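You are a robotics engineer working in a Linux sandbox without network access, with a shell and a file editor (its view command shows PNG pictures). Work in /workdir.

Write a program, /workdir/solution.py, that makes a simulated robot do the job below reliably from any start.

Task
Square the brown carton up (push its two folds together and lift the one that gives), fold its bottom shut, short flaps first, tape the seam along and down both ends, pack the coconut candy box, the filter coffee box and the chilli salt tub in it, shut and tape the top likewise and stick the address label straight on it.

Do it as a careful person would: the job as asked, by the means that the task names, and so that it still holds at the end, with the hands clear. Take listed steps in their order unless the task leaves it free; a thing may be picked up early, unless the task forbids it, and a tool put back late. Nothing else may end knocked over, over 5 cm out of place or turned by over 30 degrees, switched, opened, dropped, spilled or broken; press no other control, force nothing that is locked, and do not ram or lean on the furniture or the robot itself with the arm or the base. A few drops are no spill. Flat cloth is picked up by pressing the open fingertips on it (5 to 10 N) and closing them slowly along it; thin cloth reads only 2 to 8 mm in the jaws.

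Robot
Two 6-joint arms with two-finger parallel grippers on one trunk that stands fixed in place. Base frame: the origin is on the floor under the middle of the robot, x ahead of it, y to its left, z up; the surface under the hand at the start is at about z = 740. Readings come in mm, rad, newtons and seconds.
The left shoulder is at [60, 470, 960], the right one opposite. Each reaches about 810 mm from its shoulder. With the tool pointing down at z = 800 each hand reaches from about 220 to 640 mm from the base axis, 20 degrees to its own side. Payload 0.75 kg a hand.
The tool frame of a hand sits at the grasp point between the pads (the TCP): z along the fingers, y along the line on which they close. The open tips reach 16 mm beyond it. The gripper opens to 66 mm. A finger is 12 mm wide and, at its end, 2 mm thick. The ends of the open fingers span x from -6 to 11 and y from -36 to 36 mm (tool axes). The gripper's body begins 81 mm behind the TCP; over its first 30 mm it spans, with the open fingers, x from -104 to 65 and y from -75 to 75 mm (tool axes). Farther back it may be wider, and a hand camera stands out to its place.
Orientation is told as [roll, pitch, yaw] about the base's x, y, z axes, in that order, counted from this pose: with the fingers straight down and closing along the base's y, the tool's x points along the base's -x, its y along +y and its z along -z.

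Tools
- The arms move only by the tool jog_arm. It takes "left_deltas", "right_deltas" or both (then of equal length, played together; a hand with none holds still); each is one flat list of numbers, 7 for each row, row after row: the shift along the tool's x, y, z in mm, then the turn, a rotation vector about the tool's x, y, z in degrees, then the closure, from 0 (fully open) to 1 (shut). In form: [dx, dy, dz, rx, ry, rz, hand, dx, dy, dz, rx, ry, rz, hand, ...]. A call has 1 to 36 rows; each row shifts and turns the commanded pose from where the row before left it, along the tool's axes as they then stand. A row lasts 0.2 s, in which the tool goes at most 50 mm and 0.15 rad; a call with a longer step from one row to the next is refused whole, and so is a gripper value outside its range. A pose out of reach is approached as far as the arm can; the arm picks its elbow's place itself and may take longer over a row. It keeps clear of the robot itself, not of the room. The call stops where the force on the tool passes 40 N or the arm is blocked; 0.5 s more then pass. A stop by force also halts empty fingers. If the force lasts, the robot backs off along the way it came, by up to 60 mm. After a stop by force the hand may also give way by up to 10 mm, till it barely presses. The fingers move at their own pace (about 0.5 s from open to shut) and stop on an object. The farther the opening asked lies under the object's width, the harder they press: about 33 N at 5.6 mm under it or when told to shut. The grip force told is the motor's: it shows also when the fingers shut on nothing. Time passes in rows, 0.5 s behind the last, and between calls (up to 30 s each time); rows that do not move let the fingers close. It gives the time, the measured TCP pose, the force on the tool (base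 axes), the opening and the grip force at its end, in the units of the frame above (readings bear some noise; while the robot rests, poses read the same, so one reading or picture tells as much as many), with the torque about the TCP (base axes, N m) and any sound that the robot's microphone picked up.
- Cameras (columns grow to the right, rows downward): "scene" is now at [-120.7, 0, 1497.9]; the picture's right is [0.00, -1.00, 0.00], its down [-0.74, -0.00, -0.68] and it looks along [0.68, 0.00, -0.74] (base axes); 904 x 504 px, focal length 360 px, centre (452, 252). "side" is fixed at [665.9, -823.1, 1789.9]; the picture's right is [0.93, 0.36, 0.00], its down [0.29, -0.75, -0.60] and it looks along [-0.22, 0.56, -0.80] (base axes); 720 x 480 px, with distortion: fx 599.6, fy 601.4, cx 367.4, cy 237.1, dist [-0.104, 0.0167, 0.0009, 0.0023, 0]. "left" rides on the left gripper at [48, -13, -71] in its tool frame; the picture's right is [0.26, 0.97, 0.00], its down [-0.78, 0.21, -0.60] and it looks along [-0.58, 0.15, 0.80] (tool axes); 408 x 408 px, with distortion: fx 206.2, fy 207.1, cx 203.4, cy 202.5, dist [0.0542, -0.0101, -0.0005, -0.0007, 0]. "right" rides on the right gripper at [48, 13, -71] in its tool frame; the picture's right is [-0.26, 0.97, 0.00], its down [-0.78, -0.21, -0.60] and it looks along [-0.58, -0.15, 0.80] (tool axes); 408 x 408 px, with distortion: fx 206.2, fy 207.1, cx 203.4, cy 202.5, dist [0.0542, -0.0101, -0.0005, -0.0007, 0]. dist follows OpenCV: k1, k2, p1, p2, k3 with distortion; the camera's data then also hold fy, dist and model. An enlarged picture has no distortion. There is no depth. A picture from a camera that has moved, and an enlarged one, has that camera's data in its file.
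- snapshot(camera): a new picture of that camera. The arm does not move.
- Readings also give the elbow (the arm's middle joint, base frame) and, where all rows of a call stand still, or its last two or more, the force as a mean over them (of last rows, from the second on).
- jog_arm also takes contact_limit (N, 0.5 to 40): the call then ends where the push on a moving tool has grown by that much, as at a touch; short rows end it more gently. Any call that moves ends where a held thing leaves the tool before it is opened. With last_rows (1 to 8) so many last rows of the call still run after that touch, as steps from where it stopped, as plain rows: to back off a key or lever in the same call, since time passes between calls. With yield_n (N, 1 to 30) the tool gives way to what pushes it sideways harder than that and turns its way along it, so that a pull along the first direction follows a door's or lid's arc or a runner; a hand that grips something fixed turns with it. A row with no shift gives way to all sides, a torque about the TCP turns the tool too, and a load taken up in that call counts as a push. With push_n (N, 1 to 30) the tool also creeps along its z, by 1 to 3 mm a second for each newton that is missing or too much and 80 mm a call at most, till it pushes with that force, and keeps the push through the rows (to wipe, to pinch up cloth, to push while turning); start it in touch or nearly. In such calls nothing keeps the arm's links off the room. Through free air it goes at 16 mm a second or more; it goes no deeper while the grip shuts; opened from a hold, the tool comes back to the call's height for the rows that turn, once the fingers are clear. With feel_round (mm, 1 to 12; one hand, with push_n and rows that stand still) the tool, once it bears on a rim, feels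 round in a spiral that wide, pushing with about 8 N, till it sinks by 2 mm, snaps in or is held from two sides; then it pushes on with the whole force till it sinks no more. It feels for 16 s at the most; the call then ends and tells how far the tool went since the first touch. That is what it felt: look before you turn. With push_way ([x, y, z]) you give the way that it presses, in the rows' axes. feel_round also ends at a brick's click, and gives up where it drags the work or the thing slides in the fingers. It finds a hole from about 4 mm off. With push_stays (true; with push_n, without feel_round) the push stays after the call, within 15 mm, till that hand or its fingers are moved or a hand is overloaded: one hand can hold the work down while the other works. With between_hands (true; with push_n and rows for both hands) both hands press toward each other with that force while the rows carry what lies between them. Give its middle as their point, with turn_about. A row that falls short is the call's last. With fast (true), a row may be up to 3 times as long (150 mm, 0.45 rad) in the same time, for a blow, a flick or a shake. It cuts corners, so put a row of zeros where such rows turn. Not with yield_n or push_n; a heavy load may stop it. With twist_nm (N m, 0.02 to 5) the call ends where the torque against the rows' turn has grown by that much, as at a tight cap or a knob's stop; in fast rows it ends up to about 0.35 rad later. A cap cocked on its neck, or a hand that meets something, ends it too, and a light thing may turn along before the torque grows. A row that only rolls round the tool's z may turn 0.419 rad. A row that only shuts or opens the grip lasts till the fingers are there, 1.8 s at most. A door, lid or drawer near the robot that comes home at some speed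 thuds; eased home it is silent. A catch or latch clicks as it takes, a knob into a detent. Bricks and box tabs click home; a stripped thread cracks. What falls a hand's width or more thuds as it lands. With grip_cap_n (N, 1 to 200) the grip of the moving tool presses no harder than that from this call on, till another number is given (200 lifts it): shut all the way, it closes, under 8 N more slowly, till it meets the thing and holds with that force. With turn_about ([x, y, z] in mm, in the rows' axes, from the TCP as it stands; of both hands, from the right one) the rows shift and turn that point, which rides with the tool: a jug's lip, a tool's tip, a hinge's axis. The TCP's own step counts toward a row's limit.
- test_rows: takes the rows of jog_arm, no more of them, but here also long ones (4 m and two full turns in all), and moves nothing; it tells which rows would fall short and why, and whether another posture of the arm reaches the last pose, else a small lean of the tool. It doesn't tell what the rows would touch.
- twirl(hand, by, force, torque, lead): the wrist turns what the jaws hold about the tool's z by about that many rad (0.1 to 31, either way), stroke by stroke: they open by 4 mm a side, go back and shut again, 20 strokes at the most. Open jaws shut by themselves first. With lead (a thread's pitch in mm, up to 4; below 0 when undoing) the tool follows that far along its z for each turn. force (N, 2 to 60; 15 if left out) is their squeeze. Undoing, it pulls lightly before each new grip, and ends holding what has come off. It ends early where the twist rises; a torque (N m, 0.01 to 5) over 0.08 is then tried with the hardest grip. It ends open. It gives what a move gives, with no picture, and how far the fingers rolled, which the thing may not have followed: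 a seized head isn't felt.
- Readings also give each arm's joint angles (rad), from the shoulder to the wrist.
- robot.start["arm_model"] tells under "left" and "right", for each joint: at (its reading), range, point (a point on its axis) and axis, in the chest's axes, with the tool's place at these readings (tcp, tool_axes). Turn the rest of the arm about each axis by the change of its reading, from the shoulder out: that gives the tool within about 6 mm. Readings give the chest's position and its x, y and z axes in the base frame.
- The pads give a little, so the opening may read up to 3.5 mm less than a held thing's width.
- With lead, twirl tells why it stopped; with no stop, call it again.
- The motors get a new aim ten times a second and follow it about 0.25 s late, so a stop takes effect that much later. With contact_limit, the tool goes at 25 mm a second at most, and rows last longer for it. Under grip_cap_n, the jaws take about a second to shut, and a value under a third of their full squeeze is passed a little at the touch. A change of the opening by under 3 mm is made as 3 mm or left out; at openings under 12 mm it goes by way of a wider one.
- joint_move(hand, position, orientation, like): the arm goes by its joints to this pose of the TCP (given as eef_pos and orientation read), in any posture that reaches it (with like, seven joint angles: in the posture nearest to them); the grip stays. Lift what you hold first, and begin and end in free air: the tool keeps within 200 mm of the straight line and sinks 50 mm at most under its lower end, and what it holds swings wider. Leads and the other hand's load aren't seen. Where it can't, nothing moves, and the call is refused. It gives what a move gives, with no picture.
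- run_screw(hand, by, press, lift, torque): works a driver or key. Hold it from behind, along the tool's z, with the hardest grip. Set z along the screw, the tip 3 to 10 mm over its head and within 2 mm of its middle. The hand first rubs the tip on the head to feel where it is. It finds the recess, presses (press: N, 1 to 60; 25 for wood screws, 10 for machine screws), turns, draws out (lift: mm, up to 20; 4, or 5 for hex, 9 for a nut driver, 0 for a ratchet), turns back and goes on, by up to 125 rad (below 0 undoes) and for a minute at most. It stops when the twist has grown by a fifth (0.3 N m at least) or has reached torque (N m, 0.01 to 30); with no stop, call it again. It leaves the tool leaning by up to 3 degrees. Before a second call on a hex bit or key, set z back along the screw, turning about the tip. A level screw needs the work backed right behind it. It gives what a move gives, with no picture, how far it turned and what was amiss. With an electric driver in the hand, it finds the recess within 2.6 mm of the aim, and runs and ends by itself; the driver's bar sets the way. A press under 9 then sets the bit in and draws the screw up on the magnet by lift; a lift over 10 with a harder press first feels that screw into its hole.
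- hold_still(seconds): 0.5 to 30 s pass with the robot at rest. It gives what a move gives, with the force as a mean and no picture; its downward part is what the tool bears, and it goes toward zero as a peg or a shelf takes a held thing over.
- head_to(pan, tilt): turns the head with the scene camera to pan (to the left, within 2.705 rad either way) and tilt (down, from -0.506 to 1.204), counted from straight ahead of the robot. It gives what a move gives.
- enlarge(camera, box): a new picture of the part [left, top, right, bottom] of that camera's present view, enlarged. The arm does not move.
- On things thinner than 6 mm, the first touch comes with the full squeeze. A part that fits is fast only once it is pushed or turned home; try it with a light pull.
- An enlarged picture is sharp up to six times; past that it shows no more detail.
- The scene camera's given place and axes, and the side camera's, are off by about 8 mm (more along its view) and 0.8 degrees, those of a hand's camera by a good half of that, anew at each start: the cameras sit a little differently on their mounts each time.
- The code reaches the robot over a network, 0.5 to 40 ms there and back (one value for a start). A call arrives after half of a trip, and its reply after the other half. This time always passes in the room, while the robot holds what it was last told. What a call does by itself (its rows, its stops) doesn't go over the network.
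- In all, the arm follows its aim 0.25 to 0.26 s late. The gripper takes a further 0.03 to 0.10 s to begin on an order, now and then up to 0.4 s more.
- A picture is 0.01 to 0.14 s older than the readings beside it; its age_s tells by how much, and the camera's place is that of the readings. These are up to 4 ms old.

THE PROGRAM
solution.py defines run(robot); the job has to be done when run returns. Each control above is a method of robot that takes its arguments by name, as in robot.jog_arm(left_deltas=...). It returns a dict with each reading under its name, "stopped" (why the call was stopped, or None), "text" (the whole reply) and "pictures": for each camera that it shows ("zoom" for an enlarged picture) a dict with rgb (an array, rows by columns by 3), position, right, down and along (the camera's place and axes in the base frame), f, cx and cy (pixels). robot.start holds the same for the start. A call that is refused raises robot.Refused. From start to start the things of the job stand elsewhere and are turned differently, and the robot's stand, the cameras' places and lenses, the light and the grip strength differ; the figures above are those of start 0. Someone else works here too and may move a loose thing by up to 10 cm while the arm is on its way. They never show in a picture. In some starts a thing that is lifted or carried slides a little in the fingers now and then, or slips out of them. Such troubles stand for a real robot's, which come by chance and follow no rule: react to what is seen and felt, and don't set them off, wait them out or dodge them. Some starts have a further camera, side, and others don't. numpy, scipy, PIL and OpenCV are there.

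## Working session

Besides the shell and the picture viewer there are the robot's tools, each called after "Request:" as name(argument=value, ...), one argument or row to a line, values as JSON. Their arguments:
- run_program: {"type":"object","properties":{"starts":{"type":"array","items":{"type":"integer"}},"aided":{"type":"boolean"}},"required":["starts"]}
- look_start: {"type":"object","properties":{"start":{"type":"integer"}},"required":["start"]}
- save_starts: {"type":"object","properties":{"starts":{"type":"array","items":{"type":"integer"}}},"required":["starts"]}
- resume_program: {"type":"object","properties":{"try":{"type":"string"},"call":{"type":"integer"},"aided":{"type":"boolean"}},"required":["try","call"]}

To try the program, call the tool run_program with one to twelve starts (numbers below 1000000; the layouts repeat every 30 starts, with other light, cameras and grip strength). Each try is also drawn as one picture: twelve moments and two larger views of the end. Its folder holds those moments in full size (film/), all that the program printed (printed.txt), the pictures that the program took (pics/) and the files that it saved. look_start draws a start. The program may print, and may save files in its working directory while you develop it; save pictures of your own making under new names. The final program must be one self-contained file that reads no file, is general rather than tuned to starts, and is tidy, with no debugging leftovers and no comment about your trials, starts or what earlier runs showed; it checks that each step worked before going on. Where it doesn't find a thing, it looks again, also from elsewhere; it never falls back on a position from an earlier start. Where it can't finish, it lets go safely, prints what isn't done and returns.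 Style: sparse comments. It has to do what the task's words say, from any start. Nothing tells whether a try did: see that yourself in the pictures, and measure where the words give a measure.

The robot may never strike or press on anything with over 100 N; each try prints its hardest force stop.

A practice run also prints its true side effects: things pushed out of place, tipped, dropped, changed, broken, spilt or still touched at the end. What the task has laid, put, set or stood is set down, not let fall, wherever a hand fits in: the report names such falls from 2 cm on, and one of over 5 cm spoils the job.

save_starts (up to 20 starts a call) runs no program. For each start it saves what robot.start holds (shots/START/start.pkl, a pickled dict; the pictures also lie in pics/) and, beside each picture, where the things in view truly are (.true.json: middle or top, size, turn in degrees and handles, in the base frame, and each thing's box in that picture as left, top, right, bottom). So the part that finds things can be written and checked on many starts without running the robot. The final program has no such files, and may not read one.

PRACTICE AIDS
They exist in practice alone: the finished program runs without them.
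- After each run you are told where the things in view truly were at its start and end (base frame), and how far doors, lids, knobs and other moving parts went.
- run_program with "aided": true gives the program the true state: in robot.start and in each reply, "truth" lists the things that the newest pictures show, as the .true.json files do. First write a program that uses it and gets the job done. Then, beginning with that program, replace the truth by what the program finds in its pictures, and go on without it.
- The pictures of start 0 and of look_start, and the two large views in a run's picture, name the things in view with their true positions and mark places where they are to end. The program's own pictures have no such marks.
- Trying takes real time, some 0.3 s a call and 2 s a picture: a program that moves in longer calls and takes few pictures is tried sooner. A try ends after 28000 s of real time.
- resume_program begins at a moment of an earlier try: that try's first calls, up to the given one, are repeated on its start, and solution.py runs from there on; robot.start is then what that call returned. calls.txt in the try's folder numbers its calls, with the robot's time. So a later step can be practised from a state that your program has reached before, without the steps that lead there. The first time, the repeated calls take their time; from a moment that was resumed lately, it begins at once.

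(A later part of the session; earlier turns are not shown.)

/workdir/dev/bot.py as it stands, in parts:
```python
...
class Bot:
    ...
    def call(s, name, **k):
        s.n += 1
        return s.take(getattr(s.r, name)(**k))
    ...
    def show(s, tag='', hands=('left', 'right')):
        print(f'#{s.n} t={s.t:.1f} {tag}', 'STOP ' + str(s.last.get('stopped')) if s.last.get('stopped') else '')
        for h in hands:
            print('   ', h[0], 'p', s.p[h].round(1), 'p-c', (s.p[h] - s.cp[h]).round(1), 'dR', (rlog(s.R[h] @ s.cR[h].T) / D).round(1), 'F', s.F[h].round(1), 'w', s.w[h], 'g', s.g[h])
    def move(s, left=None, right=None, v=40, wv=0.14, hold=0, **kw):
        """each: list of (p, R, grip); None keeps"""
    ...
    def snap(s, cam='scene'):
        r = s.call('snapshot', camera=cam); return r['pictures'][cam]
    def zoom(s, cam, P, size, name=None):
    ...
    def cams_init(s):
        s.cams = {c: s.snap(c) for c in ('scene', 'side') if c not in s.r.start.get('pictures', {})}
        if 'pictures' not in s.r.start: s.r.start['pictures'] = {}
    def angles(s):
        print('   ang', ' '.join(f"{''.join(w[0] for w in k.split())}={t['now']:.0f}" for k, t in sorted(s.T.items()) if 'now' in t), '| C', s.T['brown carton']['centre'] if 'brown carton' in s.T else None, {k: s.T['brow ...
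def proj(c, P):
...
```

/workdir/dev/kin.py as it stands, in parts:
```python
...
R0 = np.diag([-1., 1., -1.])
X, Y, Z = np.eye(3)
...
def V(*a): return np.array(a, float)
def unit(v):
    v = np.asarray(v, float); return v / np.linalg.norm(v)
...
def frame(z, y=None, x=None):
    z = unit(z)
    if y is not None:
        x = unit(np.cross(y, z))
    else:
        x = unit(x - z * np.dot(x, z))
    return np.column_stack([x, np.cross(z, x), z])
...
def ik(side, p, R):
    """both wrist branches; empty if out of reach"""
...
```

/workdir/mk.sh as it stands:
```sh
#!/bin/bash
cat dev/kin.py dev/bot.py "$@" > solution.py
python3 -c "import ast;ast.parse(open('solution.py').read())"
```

Request:
run_program(
  starts=[1],
  aided=true,
)

```text
start 1: the program ran to its end; ended at 31 s after 25 calls; force stops 0; side effects: none; picture: runs/005_start1/film.png
truly, at the start (base frame, mm): brown carton middle [400.0, -120.0, 742.0], turned -90.0 degrees; coconut candy box middle [414.0, 44.0, 757.0], turned -22.0 degrees; brown carton inside top [355.0, -120.0, 823.0], turned -90.0 degrees; filter coffee box middle [310.0, 145.0, 760.0], turned 0.0 degrees; chilli salt tub middle [352.0, 266.0, 763.0], turned 110.0 degrees; address label middle [505.0, 160.0, 815.0], turned -90.0 degrees; label feeder middle [531.0, 160.0, 777.0], turned -90.0 degrees; brown carton back wall middle [400.0, -280.0, 751.0], turned to 178.0 degrees (shut 90.0, open 0.0); brown carton back bottom flap middle [309.0, -280.0, 751.0], turned to 0.0 degrees (shut 90.0, open 0.0); brown carton left wall middle [400.0, -90.0, 748.0], turned to 2.0 degrees (shut 90.0, open 0.0); brown carton front bottom flap middle [309.0, -120.0, 742.0], turned to 0.0 degrees (shut 90.0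, open 0.0); brown carton left bottom flap middle [313.0, -90.0, 748.0], turned to 0.0 degrees (shut 90.0, open 0.0); brown carton right wall middle [400.0, -310.0, 745.0], turned to 2.0 degrees (shut 90.0, open 0.0); brown carton right bottom flap middle [313.0, -310.0, 745.0], turned to -0.0 degrees (shut 90.0, open 0.0); brown carton back top flap middle [491.0, -280.0, 751.0], turned to 0.0 degrees (shut 90.0, open 0.0); brown carton front top flap middle [491.0, -120.0, 742.0], turned to 0.0 degrees (shut 90.0, open 0.0)
truly, at the end (base frame, mm): brown carton middle [400.0, -120.0, 742.0], turned -90.0 degrees; coconut candy box middle [414.0, 44.0, 757.0], turned -22.0 degrees; brown carton inside top [355.0, -120.0, 823.0], turned -90.0 degrees; filter coffee box middle [310.0, 145.0, 760.0], turned 0.0 degrees; chilli salt tub middle [352.0, 266.0, 763.0], turned 110.0 degrees; address label middle [505.0, 160.0, 815.0], turned -90.0 degrees; red tape gun middle [419.0, -536.0, 769.0], turned 10.0 degrees; brown carton right bottom flap middle [313.0, -310.0, 745.0], turned to -0.0 degrees (shut 90.0, open 0.0); brown carton right wall middle [400.0, -310.0, 745.0], turned to 2.0 degrees (shut 90.0, open 0.0); brown carton back bottom flap middle [309.0, -280.0, 751.0], turned to 0.0 degrees (shut 90.0, open 0.0); brown carton back wall middle [400.0, -280.0, 751.0], turned to 178.0 degrees (shut 90.0, open 0.0); brown carton right top flap middle [488.0, -310.0, 745.0], turned to -0.0 degrees (shut 90.0, open 0.0); brown carton back top flap middle [491.0, -280.0, 751.0], turned to 0.0 degrees (shut 90.0, open 0.0); label feeder middle [531.0, 160.0, 777.0], turned -90.0 degrees
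truly, parts that move: brown carton back wall turns from 90 (shut) to 0 (open) degrees: 178 at the start, 178 to 178 on the way, 178 at the end; brown carton back bottom flap turns from 90 (shut) to 0 (open) degrees: 0 at the start, 0 to 0 on the way, 0 at the end; brown carton left wall turns from 90 (shut) to 0 (open) degrees: 2 at the start, 2 to 2 on the way, 2 at the end; brown carton front bottom flap turns from 90 (shut) to 0 (open) degrees: 0 at the start, 0 to 0 on the way, 0 at the end; brown carton left bottom flap turns from 90 (shut) to 0 (open) degrees: 0 at the start, 0 to 0 on the way, 0 at the end; brown carton right wall turns from 90 (shut) to 0 (open) degrees: 2 at the start, 2 to 2 on the way, 2 at the end; brown carton right bottom flap turns from 90 (shut) to 0 (open) degrees: -0 at the start, -0 to -0 on the way, -0 at the end; brown carton back top flap turns from 90 (shut) to 0 (open) degrees: 0 at the start, 0 to 0 on the way, 0 at the end
.92  1.24  1.14 -0.66]
#18 t=17.8  
    l p [ 349.7  399.8 1049.3] p-c [-0.3 -0.2 -0.7] dR [-0.6  0.3  0. ] F [ 4.3 -1.1  0.7] w 65.9 g [-0.23 -0.2   1.83 -0.01  1.52 -0.23]
    r p [ 450.2 -250.4  901.5] p-c [ 0.2 -0.4  1.5] dR [ 0.5 -0.5  0.4] F [-2.2 -1.9  1.5] w 0.0 g [0.12 0.42 1.92 1.26 1.14 0.89]
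#21 t=21.7  
    l p [ 349.5  399.9 1049.3] p-c [-0.5 -0.1 -0.7] dR [-0.6  0.3  0.1] F [ 2.6 -2.7  0.3] w 65.9 g [-0.23 -0.2   1.83 -0.01  1.52 -0.23]
    r p [ 301.6 -615.4  896. ] p-c [ 1.6  4.6 -4. ] dR [ 1.8 -0.  -0.3] F [ 7.  -3.5 -0.4] w 0.0 g [-0.56 -0.07  2.24  0.03  0.99 -0.57]
STOPPED 22 stopped in row 5 (right hand): the force on the tool changed by as much as was asked; the commanded pose now lies on the row's line, as far along as the tool got
time: 28.5
left_eef_pos: [349.6, 400.0, 1049.4]
left_orientation: [-0.01, 0.003, 0.002]
left_wrist_force: [2.8, -1.5, 2.2]
left_torque: [0.02, 0.11, 0.0]
left_grip_width: 65.9
left_grip_force: 0.0
left_joint angles: [0.23, -0.201, 0.0, 1.827, 0.01, 1.517, 0.23]
left_elbow: [59.0, 470.0, 1266.0]
right_eef_pos: [305.2, -616.2, 755.7]
right_orientation: [0.015, -0.014, -0.011]
right_wrist_force: [-0.3, -1.1, -0.4]
right_torque: [-0.01, -0.13, 0.02]
right_grip_width: 0.0
right_grip_force: 22.6
right_joint angles: [-0.552, 0.328, 0.0, 2.358, 0.047, 0.454, -0.585]
right_elbow: [190.0, -550.1, 1225.2]
right joints allow a turn about the tool's z of: [3.665, -2.443]
chest position: [-0.0, 0.2, 960.0]
chest axes: [[1.0, 0.0, 0.0], [0.0, 1.0, -0.0001], [0.0, 0.0001, 1.0]]
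head pan, tilt: [0.031, 0.84]
stopped in row 5 (right hand): the force on the tool changed by as much as was asked; the commanded pose now lies on the row's line, as far along as the tool got
#22 t=28.5 touch STOP stopped in row 5 (right hand): the force on the tool changed by as much as was asked; the commanded pose now lies on the row's line, as far along as the tool got
    r p [ 305.2 -616.2  755.7] p-c [0. 0. 0.] dR [0. 0. 0.] F [-0.3 -1.1 -0.4] w 0.0 g [-0.55  0.33  2.36  0.05  0.45 -0.58]
#23 t=29.2 zero 
    r p [ 305.2 -616.2  755.8] p-c [0.  0.  0.1] dR [0.1 0.1 0. ] F [0.4 0.  0. ] w 0.0 g [-0.55  0.33  2.36  0.04  0.45 -0.58]
#24 t=30.0 zero 
    r p [ 305.2 -616.2  755.8] p-c [0.  0.  0.1] dR [0.1 0.1 0. ] F [-0.1  0.3  0. ] w 0.0 g [-0.55  0.33  2.36  0.04  0.45 -0.58]
#25 t=30.7 up 
    r p [ 301.8 -614.3  781.3] p-c [-3.4  1.9 -4.4] dR [0.5 0.9 0.1] F [-1.2  0.6 -5.9] w 0.0 g [-0.55  0.24  2.36  0.04  0.56 -0.58]
25.93791174888611
```

```bash
cd /workdir; ls runs/005_start1; grep -v "^    l " runs/005_start1/printed.txt | head -36; cat > mont.py <<'E'
import sys
from PIL import Image, ImageDraw
# mont.py out cols width files...
out,cols,w=sys.argv[1],int(sys.argv[2]),int(sys.argv[3]); fs=sys.argv[4:]
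ims=[Image.open(f).convert('RGB') for f in fs]
ims=[i.resize((w,int(i.height*w/i.width)),Image.LANCZOS) for i in ims]
rows=[ims[i:i+cols] for i in range(0,len(ims),cols)]
W=Image.new('RGB',(cols*w,sum(max(i.height for i in r) for r in rows)))
y=0;k=0
for r in rows:
    for j,i in enumerate(r):
        W.paste(i,(j*w,y)); ImageDraw.Draw(W).text((j*w+3,y+2),fs[k].split('/')[-1][:-4],fill=(255,255,0)); k+=1
    y+=max(i.height for i in r)
W.save(out)
E
python3 mont.py v/a.png 2 760 runs/005_start1/g?.png
```

```text
calls.txt
film
film.png
g1.png
g2.png
g3.png
g4.png
pics
printed.txt
solution.py
/workdir/runs/005_start1
#1 t=2.0 out 
    r p [ 402.2 -397.6  949.1] p-c [ 2.2  2.4 -0.9] dR [ 0.2  0.5 -0.2] F [7.5 2.  0.9] w 65.9 g [0.2  0.04 1.9  0.01 1.21 0.2 ]
#2 t=2.7 zero 
    r p [ 401.3 -397.2  947.8] p-c [ 1.3  2.8 -2.2] dR [ 0.4  0.4 -0. ] F [8.9 2.8 0.2] w 65.9 g [0.2  0.04 1.91 0.01 1.2  0.2 ]
#3 t=3.5 zero 
    r p [ 401.4 -397.2  947.7] p-c [ 1.4  2.8 -2.3] dR [ 0.5  0.4 -0. ] F [ 6.7  2.3 -0.5] w 65.9 g [0.2  0.04 1.91 0.01 1.2  0.2 ]
#4 t=4.2 zero 
    r p [ 401.3 -397.3  947.7] p-c [ 1.3  2.7 -2.3] dR [ 0.5  0.4 -0. ] F [7.7 1.6 1. ] w 65.9 g [0.2  0.04 1.91 0.01 1.2  0.2 ]
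#5 t=5.1 [  0.   0. -50.] 
    r p [ 402.5 -397.   904.6] p-c [2.5 3.  4.6] dR [ 0.7 -0.5  0. ] F [0.6 1.4 2.8] w 65.9 g [0.2  0.09 2.   0.01 1.04 0.2 ]
#6 t=5.9 [0. 0. 5.] 
    r p [ 399.7 -397.6  903.5] p-c [-0.3  2.4 -1.5] dR [ 0.5  0.1 -0. ] F [ 1.2  0.7 -0.9] w 65.9 g [0.2  0.09 2.   0.01 1.05 0.2 ]
#7 t=6.6 [0. 0. 5.] 
    r p [ 397.2 -398.1  904.1] p-c [-2.8  1.9 -5.9] dR [ 0.4  0.9 -0. ] F [-0.4  0.2 -4.3] w 65.9 g [0.2  0.09 2.   0.01 1.06 0.2 ]
#8 t=7.3 [0. 0. 5.] 
    r p [ 396.4 -398.3  908. ] p-c [-3.6  1.7 -7. ] dR [ 0.3  1.1 -0. ] F [-0.2  0.6 -5. ] w 65.9 g [0.2  0.09 1.99 0.01 1.08 0.2 ]
#9 t=8.1 [5. 0. 0.] 
    r p [ 402.4 -397.8  913.9] p-c [-2.6  2.2 -1.1] dR [ 0.5  0.2 -0. ] F [-5.8 -0.4 -1.7] w 65.9 g [0.2  0.09 1.97 0.01 1.09 0.2 ]
#10 t=8.8 [5. 0. 0.] 
    r p [ 406.9 -397.1  914.8] p-c [-3.1  2.9 -0.2] dR [ 0.5  0.1 -0. ] F [-7.4 -0.4 -0.9] w 65.9 g [0.2  0.1  1.96 0.01 1.09 0.2 ]
#11 t=9.6 [-10.   0.   0.] 
    r p [ 401.5 -398.8  912.3] p-c [ 1.5  1.2 -2.7] dR [ 0.5  0.5 -0. ] F [ 7.7  1.2 -0.6] w 65.9 g [0.2  0.09 1.97 0.01 1.09 0.19]
#12 t=10.3 [0. 5. 0.] 
    r p [ 400.1 -395.2  912.3] p-c [ 0.1 -0.2 -2.7] dR [0.5 0.5 0.1] F [ 5.9  0.5 -1.5] w 65.9 g [0.21 0.09 1.98 0.01 1.09 0.2 ]
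#13 t=11.0 [0. 5. 0.] 
    r p [ 399.1 -390.7  912.1] p-c [-0.9 -0.7 -2.9] dR [0.5 0.5 0.1] F [ 1.9 -0.9 -1.9] w 65.9 g [0.23 0.09 1.98 0.01 1.09 0.22]
#14 t=11.8 [  0. -10.   0.] 
    r p [ 400.3 -396.7  912.5] p-c [ 0.3  3.3 -2.5] dR [ 0.5  0.4 -0.1] F [ 7.4  2.4 -1.1] w 65.9 g [0.21 0.09 1.98 0.01 1.09 0.2 ]
8.958355903625488
#15 t=13.9  
    r p [ 449.2 -252.2  900.8] p-c [-0.8 -2.2  0.8] dR [-0.3  0.3 -0.2] F [-7.4 -1.7  2.9] w 65.9 g [ 0.12  0.42  1.92  1.24  1.14 -0.66]
#18 t=17.8  
    r p [ 450.2 -250.4  901.5] p-c [ 0.2 -0.4  1.5] dR [ 0.5 -0.5  0.4] F [-2.2 -1.9  1.5] w 0.0 g [0.12 0.42 1.92 1.26 1.14 0.89]
#21 t=21.7  
    r p [ 301.6 -615.4  896. ] p-c [ 1.6  4.6 -4. ] dR [ 1.8 -0.  -0.3] F [ 7.  -3.5 -0.4] w 0.0 g [-0.56 -0.07  2.24  0.03  0.99 -0.57]
```

View /workdir/v/a.png

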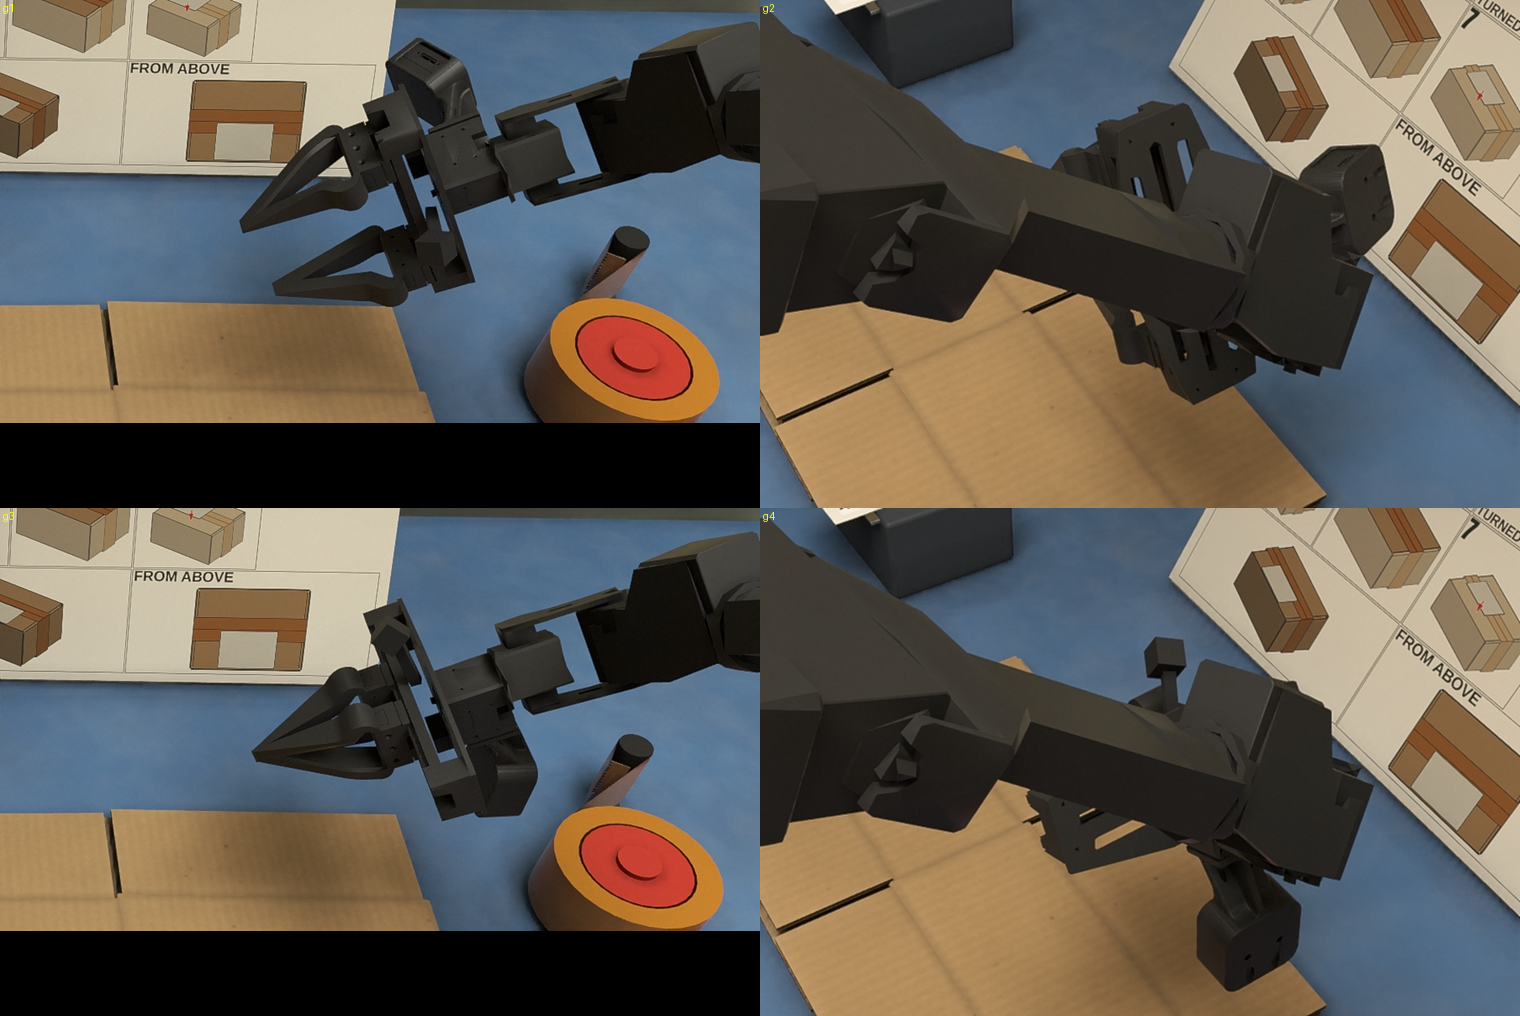

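```bash
cd /workdir
cat > dev/e2.py <<'E'
def tip(P,R): return (V(*P)-R[:,2]*16,R,1)
def run(robot):
    b = Bot(robot); b.cams_init()
    RL=frame(V(0.15,-0.5,-0.85),x=Y*-1); RR=frame(V(0,0.6,-0.8),x=Y)
    print(ik('left',*tip((400,50,745),RL)[:2]), ik('right',*tip((400,-350,745),RR)[:2]))
    b.move(left=tip((400,55,880),RL), right=tip((400,-352,880),RR)); b.show()
    b.move(left=tip((400,55,742),RL), right=tip((400,-352,741),RR),v=20); b.show()
    b.zoom('scene',V(400,-130,800),380,'s0'); b.angles()
    b.move(left=tip((400,42,742),RL), right=tip((400,-332,741),RR),v=5); b.show()
    b.zoom('scene',V(400,-130,800),380,'s1'); b.angles()
    for k,a in enumerate((10,25,45,70,90,105)):
        r=150 
        b.move(right=tip((400,-180-r*math.cos(a*D)-0,741+r*math.sin(a*D)),RR),v=15); b.show(str(a),['right'])
        b.snap(); b.angles()
        if a in (25,90): b.zoom('scene',V(400,-130,800),380,f's{2+k}')
    b.move(right=tip((400,-300,900),RR),v=15)
    b.snap(); b.angles()
    b.call('hold_still',seconds=5)
    b.snap(); b.angles()
    b.zoom('scene',V(400,-130,800),380,'s9')
E
./mk.sh dev/e2.py
```

```text
(no output)
```

Request:
run_program(
  starts=[14],
  aided=true,
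)

```text
start 14: the program ran to its end; ended at 25 s after 24 calls; force stops 2, the hardest at 42 N; side effects: none; picture: runs/006_start14/film.png
truly, at the start (base frame, mm): brown carton middle [400.0, -70.0, 742.0], turned -90.0 degrees; coconut candy box middle [340.0, 151.0, 757.0], turned -47.0 degrees; brown carton inside top [355.0, -70.0, 823.0], turned -90.0 degrees; filter coffee box middle [300.0, 336.0, 760.0], turned 100.0 degrees; chilli salt tub middle [428.0, 280.0, 763.0], turned 5.0 degrees; address label middle [505.0, 210.0, 815.0], turned -90.0 degrees; brown carton left bottom flap middle [313.0, -40.0, 748.0], turned to 0.0 degrees (shut 90.0, open 0.0); brown carton front bottom flap middle [309.0, -70.0, 742.0], turned to 0.0 degrees (shut 90.0, open 0.0); brown carton left wall middle [400.0, -40.0, 748.0], turned to 2.0 degrees (shut 90.0, open 0.0); brown carton back bottom flap middle [309.0, -230.0, 751.0], turned to 0.0 degrees (shut 90.0, open 0.0); brown carton back wall middle [400.0, -230.0, 751.0], turned to 178.0 degrees (shut 90.0, open 0.0); brown carton right bottom flap middle [313.0, -260.0, 745.0], turned to -0.0 degrees (shut 90.0, open 0.0); brown carton left top flap middle [487.0, -40.0, 748.0], turned to 0.0 degrees (shut 90.0, open 0.0); brown carton front top flap middle [491.0, -70.0, 742.0], turned to 0.0 degrees (shut 90.0, open 0.0); brown carton right wall middle [400.0, -260.0, 745.0], turned to 2.0 degrees (shut 90.0, open 0.0); brown carton back top flap middle [491.0, -230.0, 751.0], turned to 0.0 degrees (shut 90.0, open 0.0)
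truly, at the end (base frame, mm): brown carton middle [400.0, -71.0, 742.0], turned -90.0 degrees; coconut candy box middle [340.0, 151.0, 757.0], turned -47.0 degrees; brown carton inside top [356.0, -71.0, 823.0], turned -90.0 degrees; filter coffee box middle [300.0, 336.0, 760.0], turned 100.0 degrees; chilli salt tub middle [428.0, 280.0, 763.0], turned 5.0 degrees; address label middle [505.0, 210.0, 815.0], turned -90.0 degrees; brown carton left wall middle [400.0, -40.0, 748.0], turned to 2.0 degrees (shut 90.0, open 0.0); brown carton left bottom flap middle [313.0, -40.0, 748.0], turned to 0.0 degrees (shut 90.0, open 0.0); brown carton left top flap middle [488.0, -41.0, 748.0], turned to 0.0 degrees (shut 90.0, open 0.0); brown carton front bottom flap middle [309.0, -70.0, 742.0], turned to 0.0 degrees (shut 90.0, open 0.0); brown carton front top flap middle [492.0, -71.0, 742.0], turned to 0.0 degrees (shut 90.0, open 0.0); brown carton right wall middle [400.0, -261.0, 745.0], turned to 2.0 degrees (shut 90.0, open 0.0); brown carton back wall middle [400.0, -230.0, 751.0], turned to 178.0 degrees (shut 90.0, open 0.0); brown carton right top flap middle [487.0, -261.0, 745.0], turned to -0.0 degrees (shut 90.0, open 0.0); brown carton right bottom flap middle [313.0, -260.0, 745.0], turned to -0.0 degrees (shut 90.0, open 0.0); brown carton back top flap middle [491.0, -231.0, 751.0], turned to 0.0 degrees (shut 90.0, open 0.0)
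truly, parts that move: brown carton left bottom flap turns from 90 (shut) to 0 (open) degrees: 0 at the start, 0 to 0 on the way, 0 at the end; brown carton front bottom flap turns from 90 (shut) to 0 (open) degrees: 0 at the start, 0 to 0 on the way, 0 at the end; brown carton left wall turns from 90 (shut) to 0 (open) degrees: 2 at the start, 2 to 2 on the way, 2 at the end; brown carton back bottom flap turns from 90 (shut) to 0 (open) degrees: 0 at the start, 0 to 0 on the way, 0 at the end; brown carton back wall turns from 90 (shut) to 0 (open) degrees: 178 at the start, 178 to 178 on the way, 178 at the end; brown carton right bottom flap turns from 90 (shut) to 0 (open) degrees: -0 at the start, -0 to -0 on the way, -0 at the end; brown carton left top flap turns from 90 (shut) to 0 (open) degrees: 0 at the start, 0 to 0 on the way, 0 at the end; brown carton front top flap turns from 90 (shut) to 0 (open) degrees: 0 at the start, 0 to 0 on the way, 0 at the end
gs are from after the stop); the commanded pose is now the measured one
#4 t=7.6  STOP stopped in row 7 (right hand): the force on the tool passed its limit at 40 N (the readings are from after the stop); the commanded pose is now the measured one
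    l p [399.6  51.2 766.3] p-c [0. 0. 0.] dR [0. 0. 0.] F [-0.1 -0.4  0.8] w 0.0 g [-0.8   0.69  1.7  -0.79  0.35 -1.64]
    r p [ 418.6 -357.2  776.3] p-c [0. 0. 0.] dR [0. 0. 0.] F [1.2 1.3 0.7] w 0.0 g [-0.01  0.49  2.13  1.04  0.75  0.69]
   ang bbf=0 btf=0 bw=178 fbf=0 ftf=0 lbf=0 ltf=0 lw=2 rbf=-0 rtf=-0 rw=2 | C [400.0, -70.0, 742.0] {'yaw': -90.0, 'tilt': 0}
#6 t=8.9 10 
    r p [ 405.1 -342.6  778.1] p-c [ 5.1 -5.3 -1.7] dR [-0.3 -0.7 -0.4] F [ 5.5 -1.7 -2.9] w 0.0 g [0.02 0.48 2.13 1.01 0.78 0.77]
   ang bbf=0 btf=0 bw=178 fbf=0 ftf=0 lbf=0 ltf=0 lw=2 rbf=-0 rtf=-0 rw=2 | C [400.0, -70.0, 742.0] {'yaw': -90.0, 'tilt': 0}
#8 t=10.1 25 
    r p [ 400.8 -327.7  811.6] p-c [ 0.8 -2.2 -5.6] dR [-0.1  0.2 -0.3] F [ 4.8  0.4 -5.2] w 0.0 g [0.07 0.38 2.14 0.94 0.83 0.91]
   ang bbf=0 btf=0 bw=178 fbf=0 ftf=0 lbf=0 ltf=0 lw=2 rbf=-0 rtf=-0 rw=2 | C [400.0, -70.0, 742.0] {'yaw': -90.0, 'tilt': 0}
#11 t=11.8 45 
    r p [ 395.6 -298.9  853. ] p-c [-4.4 -3.2 -6.9] dR [-0.4  0.9 -0.2] F [-0.7 -1.2 -5.5] w 0.0 g [0.15 0.27 2.12 0.88 0.87 1.1 ]
   ang bbf=0 btf=0 bw=178 fbf=0 ftf=0 lbf=0 ltf=0 lw=2 rbf=-0 rtf=-0 rw=2 | C [400.0, -71.0, 742.0] {'yaw': -90.0, 'tilt': 0}
#13 t=13.3 70 
    r p [ 394.1 -245.4  885.6] p-c [-5.9 -4.5 -9.2] dR [-0.7  1.1  0. ] F [ 0.2 -0.6 -6.5] w 0.0 g [0.3  0.22 2.05 0.84 0.87 1.32]
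   ang bbf=0 btf=0 bw=178 fbf=0 ftf=0 lbf=0 ltf=0 lw=2 rbf=-0 rtf=-0 rw=2 | C [400.0, -71.0, 742.0] {'yaw': -90.0, 'tilt': 0}
#15 t=14.7 90 
    r p [ 396.4 -195.3  903. ] p-c [-3.6 -5.7 -0.8] dR [-0.5  0.1  0.1] F [-7.2 -5.   0.7] w 0.0 g [0.43 0.23 1.96 0.81 0.84 1.48]
   ang bbf=0 btf=0 bw=178 fbf=0 ftf=0 lbf=0 ltf=0 lw=2 rbf=-0 rtf=-0 rw=2 | C [400.0, -71.0, 742.0] {'yaw': -90.0, 'tilt': 0}
#18 t=16.2 105 
    r p [ 396.7 -156.9  895.5] p-c [-3.3 -6.1 -3.2] dR [-0.5  0.2  0.1] F [-6.3 -4.9  0.4] w 0.0 g [0.53 0.29 1.89 0.81 0.79 1.55]
   ang bbf=0 btf=0 bw=178 fbf=0 ftf=0 lbf=0 ltf=0 lw=2 rbf=-0 rtf=-0 rw=2 | C [400.0, -71.0, 742.0] {'yaw': -90.0, 'tilt': 0}
   ang bbf=0 btf=0 bw=178 fbf=0 ftf=0 lbf=0 ltf=0 lw=2 rbf=-0 rtf=-0 rw=2 | C [400.0, -71.0, 742.0] {'yaw': -90.0, 'tilt': 0}
   ang bbf=0 btf=0 bw=178 fbf=0 ftf=0 lbf=0 ltf=0 lw=2 rbf=-0 rtf=-0 rw=2 | C [400.0, -71.0, 742.0] {'yaw': -90.0, 'tilt': 0}
```

```bash
cd /workdir; head -14 runs/006_start14/printed.txt | cut -c1-220; python3 mont.py v/a.png 1 900 runs/006_start14/s0.png
```

```text
[array([-0.79,  0.69,  1.72, -0.83,  0.34, -1.58]), array([-0.79,  0.69,  1.72,  2.31, -0.34,  1.56])] [array([-0.03,  0.54,  2.14,  1.01,  0.78,  0.69]), array([-0.03,  0.54,  2.14, -2.13, -0.78, -2.46])]
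#1 t=3.0  
    l p [401.   63.  899.3] p-c [ 3.4 -0.   5.7] dR [-0.2 -0.5 -0.6] F [1.5 0.1 2.4] w 0.0 g [-0.78  0.4   1.67 -0.45  0.62 -1.98]
    r p [ 400.5 -357.6  896.9] p-c [0.5 4.  4.1] dR [ 0.6 -0.7  0.5] F [1.2 0.2 3.1] w 0.0 g [-0.03  0.17  2.09  0.78  1.05  1.07]
STOPPED 2 stopped in row 7 (right hand): the force on the tool passed its limit at 42 N (the readings are from after the stop); the commanded pose is now the measured one
#2 t=5.2  STOP stopped in row 7 (right hand): the force on the tool passed its limit at 42 N (the readings are from after the stop); the commanded pose is now the measured one
    l p [398.7  63.5 759.9] p-c [0. 0. 0.] dR [0. 0. 0.] F [ 4.3 -4.1 -7.6] w 0.0 g [-0.78  0.69  1.73 -0.83  0.35 -1.56]
    r p [ 414.1 -357.   780.6] p-c [0. 0. 0.] dR [0. 0. 0.] F [ 5.2 -0.1  0.4] w 0.0 g [-0.03  0.49  2.13  1.03  0.8   0.69]
   ang bbf=0 btf=0 bw=178 fbf=0 ftf=0 lbf=0 ltf=0 lw=2 rbf=-0 rtf=-0 rw=2 | C [400.0, -70.0, 742.0] {'yaw': -90.0, 'tilt': 0}
STOPPED 4 stopped in row 7 (right hand): the force on the tool passed its limit at 40 N (the readings are from after the stop); the commanded pose is now the measured one
#4 t=7.6  STOP stopped in row 7 (right hand): the force on the tool passed its limit at 40 N (the readings are from after the stop); the commanded pose is now the measured one
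    l p [399.6  51.2 766.3] p-c [0. 0. 0.] dR [0. 0. 0.] F [-0.1 -0.4  0.8] w 0.0 g [-0.8   0.69  1.7  -0.79  0.35 -1.64]
    r p [ 418.6 -357.2  776.3] p-c [0. 0. 0.] dR [0. 0. 0.] F [1.2 1.3 0.7] w 0.0 g [-0.01  0.49  2.13  1.04  0.75  0.69]
   ang bbf=0 btf=0 bw=178 fbf=0 ftf=0 lbf=0 ltf=0 lw=2 rbf=-0 rtf=-0 rw=2 | C [400.0, -70.0, 742.0] {'yaw': -90.0, 'tilt': 0}
```

View /workdir/v/a.png

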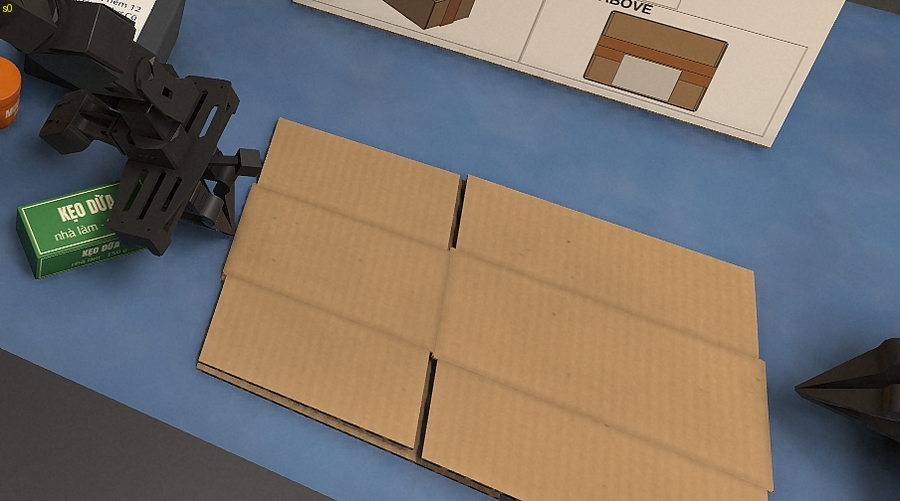

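```bash
cd /workdir; cat > dev/e3.py <<'E'
import pickle
def run(robot):
    b = Bot(robot); b.cams_init()
    c=robot.start['pictures']['scene']
    P=V(430,-150,1080); d=unit(P-c['position']); z=unit(Y-d*(Y@d)); out={}
    b.move(left=(V(350,450,1050),R0))
    for name,R,g in (('xz',frame(z,y=d),1),('yz',frame(z,x=-d),1),('yzo',frame(z,x=-d),0)):
        b.move(right=(P+z*70,R,g),hold=3); b.show('',['right'])
        out[name]=(b.zoom('scene',P-z*30,240,name),b.p['right'],b.R['right'])
        out[name+'h']=(b.snap('right'),b.p['right'],b.R['right'])
    b.move(right=(V(380,-520,900),R0,0)); 
    out['gun0']=(b.snap('right'),b.p['right'],b.R['right'])
    print(b.T['red tape gun'])
    b.move(right=(V(330,-520,860),R0,0)); 
    out['gun1']=(b.snap('right'),b.p['right'],b.R['right'])
    b.move(right=(V(500,-480,860),R0,0)); 
    out['gun2']=(b.snap('right'),b.p['right'],b.R['right'])
    b.move(right=(V(300,-300,1050),R0,0)); 
    G=V(*b.T['red tape gun']['centre'])
    out['gun3']=(b.zoom('side',G,200,'gun3'),0,0)
    out['gun4']=(b.zoom('side',G+V(130,20,0),90,'gun4'),0,0)
    out['gun5']=(b.zoom('scene',G,200,'gun5'),0,0)
    out['gun6']=(b.zoom('scene',G+V(130,20,0),90,'gun6'),0,0)
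    pickle.dump(out,open('o.pkl','wb'))
E
./mk.sh dev/e3.py
```

```text
(no output)
```

Request:
run_program(
  starts=[1],
  aided=true,
)

```text
start 1: the program ran to its end; ended at 23 s after 21 calls; force stops 0; side effects: none; picture: runs/007_start1/film.png
truly, at the start (base frame, mm): brown carton middle [400.0, -120.0, 742.0], turned -90.0 degrees; coconut candy box middle [414.0, 44.0, 757.0], turned -22.0 degrees; brown carton inside top [355.0, -120.0, 823.0], turned -90.0 degrees; filter coffee box middle [310.0, 145.0, 760.0], turned 0.0 degrees; chilli salt tub middle [352.0, 266.0, 763.0], turned 110.0 degrees; address label middle [505.0, 160.0, 815.0], turned -90.0 degrees; label feeder middle [531.0, 160.0, 777.0], turned -90.0 degrees; brown carton back wall middle [400.0, -280.0, 751.0], turned to 178.0 degrees (shut 90.0, open 0.0); brown carton back bottom flap middle [309.0, -280.0, 751.0], turned to 0.0 degrees (shut 90.0, open 0.0); brown carton left wall middle [400.0, -90.0, 748.0], turned to 2.0 degrees (shut 90.0, open 0.0); brown carton front bottom flap middle [309.0, -120.0, 742.0], turned to 0.0 degrees (shut 90.0, open 0.0); brown carton left bottom flap middle [313.0, -90.0, 748.0], turned to 0.0 degrees (shut 90.0, open 0.0); brown carton right wall middle [400.0, -310.0, 745.0], turned to 2.0 degrees (shut 90.0, open 0.0); brown carton right bottom flap middle [313.0, -310.0, 745.0], turned to -0.0 degrees (shut 90.0, open 0.0); brown carton back top flap middle [491.0, -280.0, 751.0], turned to 0.0 degrees (shut 90.0, open 0.0); brown carton front top flap middle [491.0, -120.0, 742.0], turned to 0.0 degrees (shut 90.0, open 0.0)
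truly, at the end (base frame, mm): brown carton middle [400.0, -120.0, 742.0], turned -90.0 degrees; coconut candy box middle [414.0, 44.0, 757.0], turned -22.0 degrees; brown carton inside top [355.0, -120.0, 823.0], turned -90.0 degrees; filter coffee box middle [310.0, 145.0, 760.0], turned 0.0 degrees; chilli salt tub middle [352.0, 266.0, 763.0], turned 110.0 degrees; address label middle [505.0, 160.0, 815.0], turned -90.0 degrees; brown carton back bottom flap middle [309.0, -280.0, 751.0], turned to 0.0 degrees (shut 90.0, open 0.0); brown carton right bottom flap middle [313.0, -310.0, 745.0], turned to -0.0 degrees (shut 90.0, open 0.0); brown carton back wall middle [400.0, -280.0, 751.0], turned to 178.0 degrees (shut 90.0, open 0.0); brown carton right wall middle [400.0, -310.0, 745.0], turned to 2.0 degrees (shut 90.0, open 0.0); brown carton back top flap middle [491.0, -280.0, 751.0], turned to 0.0 degrees (shut 90.0, open 0.0); brown carton right top flap middle [488.0, -310.0, 745.0], turned to -0.0 degrees (shut 90.0, open 0.0); brown carton front bottom flap middle [309.0, -120.0, 742.0], turned to 0.0 degrees (shut 90.0, open 0.0); brown carton left bottom flap middle [313.0, -90.0, 748.0], turned to 0.0 degrees (shut 90.0, open 0.0); brown carton left wall middle [400.0, -90.0, 748.0], turned to 2.0 degrees (shut 90.0, open 0.0); red tape gun middle [419.0, -536.0, 769.0], turned 10.0 degrees
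truly, parts that move: brown carton back wall turns from 90 (shut) to 0 (open) degrees: 178 at the start, 178 to 178 on the way, 178 at the end; brown carton back bottom flap turns from 90 (shut) to 0 (open) degrees: 0 at the start, 0 to 0 on the way, 0 at the end; brown carton left wall turns from 90 (shut) to 0 (open) degrees: 2 at the start, 2 to 2 on the way, 2 at the end; brown carton front bottom flap turns from 90 (shut) to 0 (open) degrees: 0 at the start, 0 to 0 on the way, 0 at the end; brown carton left bottom flap turns from 90 (shut) to 0 (open) degrees: 0 at the start, 0 to 0 on the way, 0 at the end; brown carton right wall turns from 90 (shut) to 0 (open) degrees: 2 at the start, 2 to 2 on the way, 2 at the end; brown carton right bottom flap turns from 90 (shut) to 0 (open) degrees: -0 at the start, -0 to -0 on the way, -0 at the end; brown carton back top flap turns from 90 (shut) to 0 (open) degrees: 0 at the start, 0 to 0 on the way, 0 at the end
#2 t=7.1  
    r p [ 444.9  -82.3 1065.2] p-c [ 2.9 -0.7 -5.7] dR [-0.4  0.   0.2] F [ 8.4  5.3 -1.4] w 0.0 g [0.5  0.26 1.8  1.79 0.92 1.69]
#5 t=11.1  
    r p [ 444.   -82.3 1065.5] p-c [ 2.  -0.7 -5.4] dR [-0.2  1.  -0.1] F [ 3.5  2.2 -2.3] w 0.0 g [0.5  0.26 1.8  1.79 0.91 0.13]
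#8 t=13.6  
    r p [ 444.   -82.3 1065.6] p-c [ 2.  -0.7 -5.3] dR [-0.2  1.  -0.1] F [-0.7 -0.1 -0.6] w 65.9 g [0.5  0.26 1.8  1.79 0.91 0.13]
{'name': 'red tape gun', 'centre': [419.0, -536.0, 769.0], 'size': [307.0, 125.0, 58.0], 'yaw': 10.0, 'tilt': 0, 'foot_top_z': [740.0, 798.0], 'handles': [[330.0, -569.0, 769.0]]}
```

```bash
cd /workdir; cat > /tmp/a.py <<'E'
import sys,pickle; sys.path.insert(0,'dev')
exec(open('dev/kin.py').read()+open('dev/bot.py').read())
o=pickle.load(open('runs/007_start1/o.pkl','rb'))
ims=[]
for n,ax in (('xz',0),('yz',1),('yzo',1)):
    c,p,R=o[n]
    zs=np.arange(-230,40,0.36); xs=np.arange(-115,90,0.36)
    G=p+zs[None,:,None]*R[:,2]+xs[:,None,None]*R[:,ax]
    u=proj(c,G).astype(np.float32)
    im=cv2.remap(c['rgb'],u[...,0],u[...,1],cv2.INTER_LINEAR)
    im=(255*(im/255.)**0.55).astype(np.uint8)
    for z in range(-220,40,20):
        k=int((z+230)/.36); im[::3,k]=(255,0,0); cv2.putText(im,str(z),(k-15,12),0,0.4,(255,255,0))
    for x in range(-100,90,20):
        k=int((x+115)/.36); im[k,::3]=(255,0,0); cv2.putText(im,str(x),(0,k),0,0.4,(255,255,0))
    ims.append(im)
h=[cv2.resize(o[n][0]['rgb'],(375,375)) for n in ('xzh','yzoh')]
h=np.vstack([np.hstack(h),np.zeros((ims[0].shape[0]-375,750,3),np.uint8)])
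Image.fromarray(np.vstack([np.hstack(ims[:2]),np.hstack([ims[2],h])])).save('v/a.png')
for k in ('gun0','gun1','gun2'): Image.fromarray(o[k][0]['rgb']).save(f'v/{k}.png')
E
python3 /tmp/a.py; python3 mont.py v/b.png 2 700 runs/007_start1/gun[3-6].png
```

```text
(no output)
```

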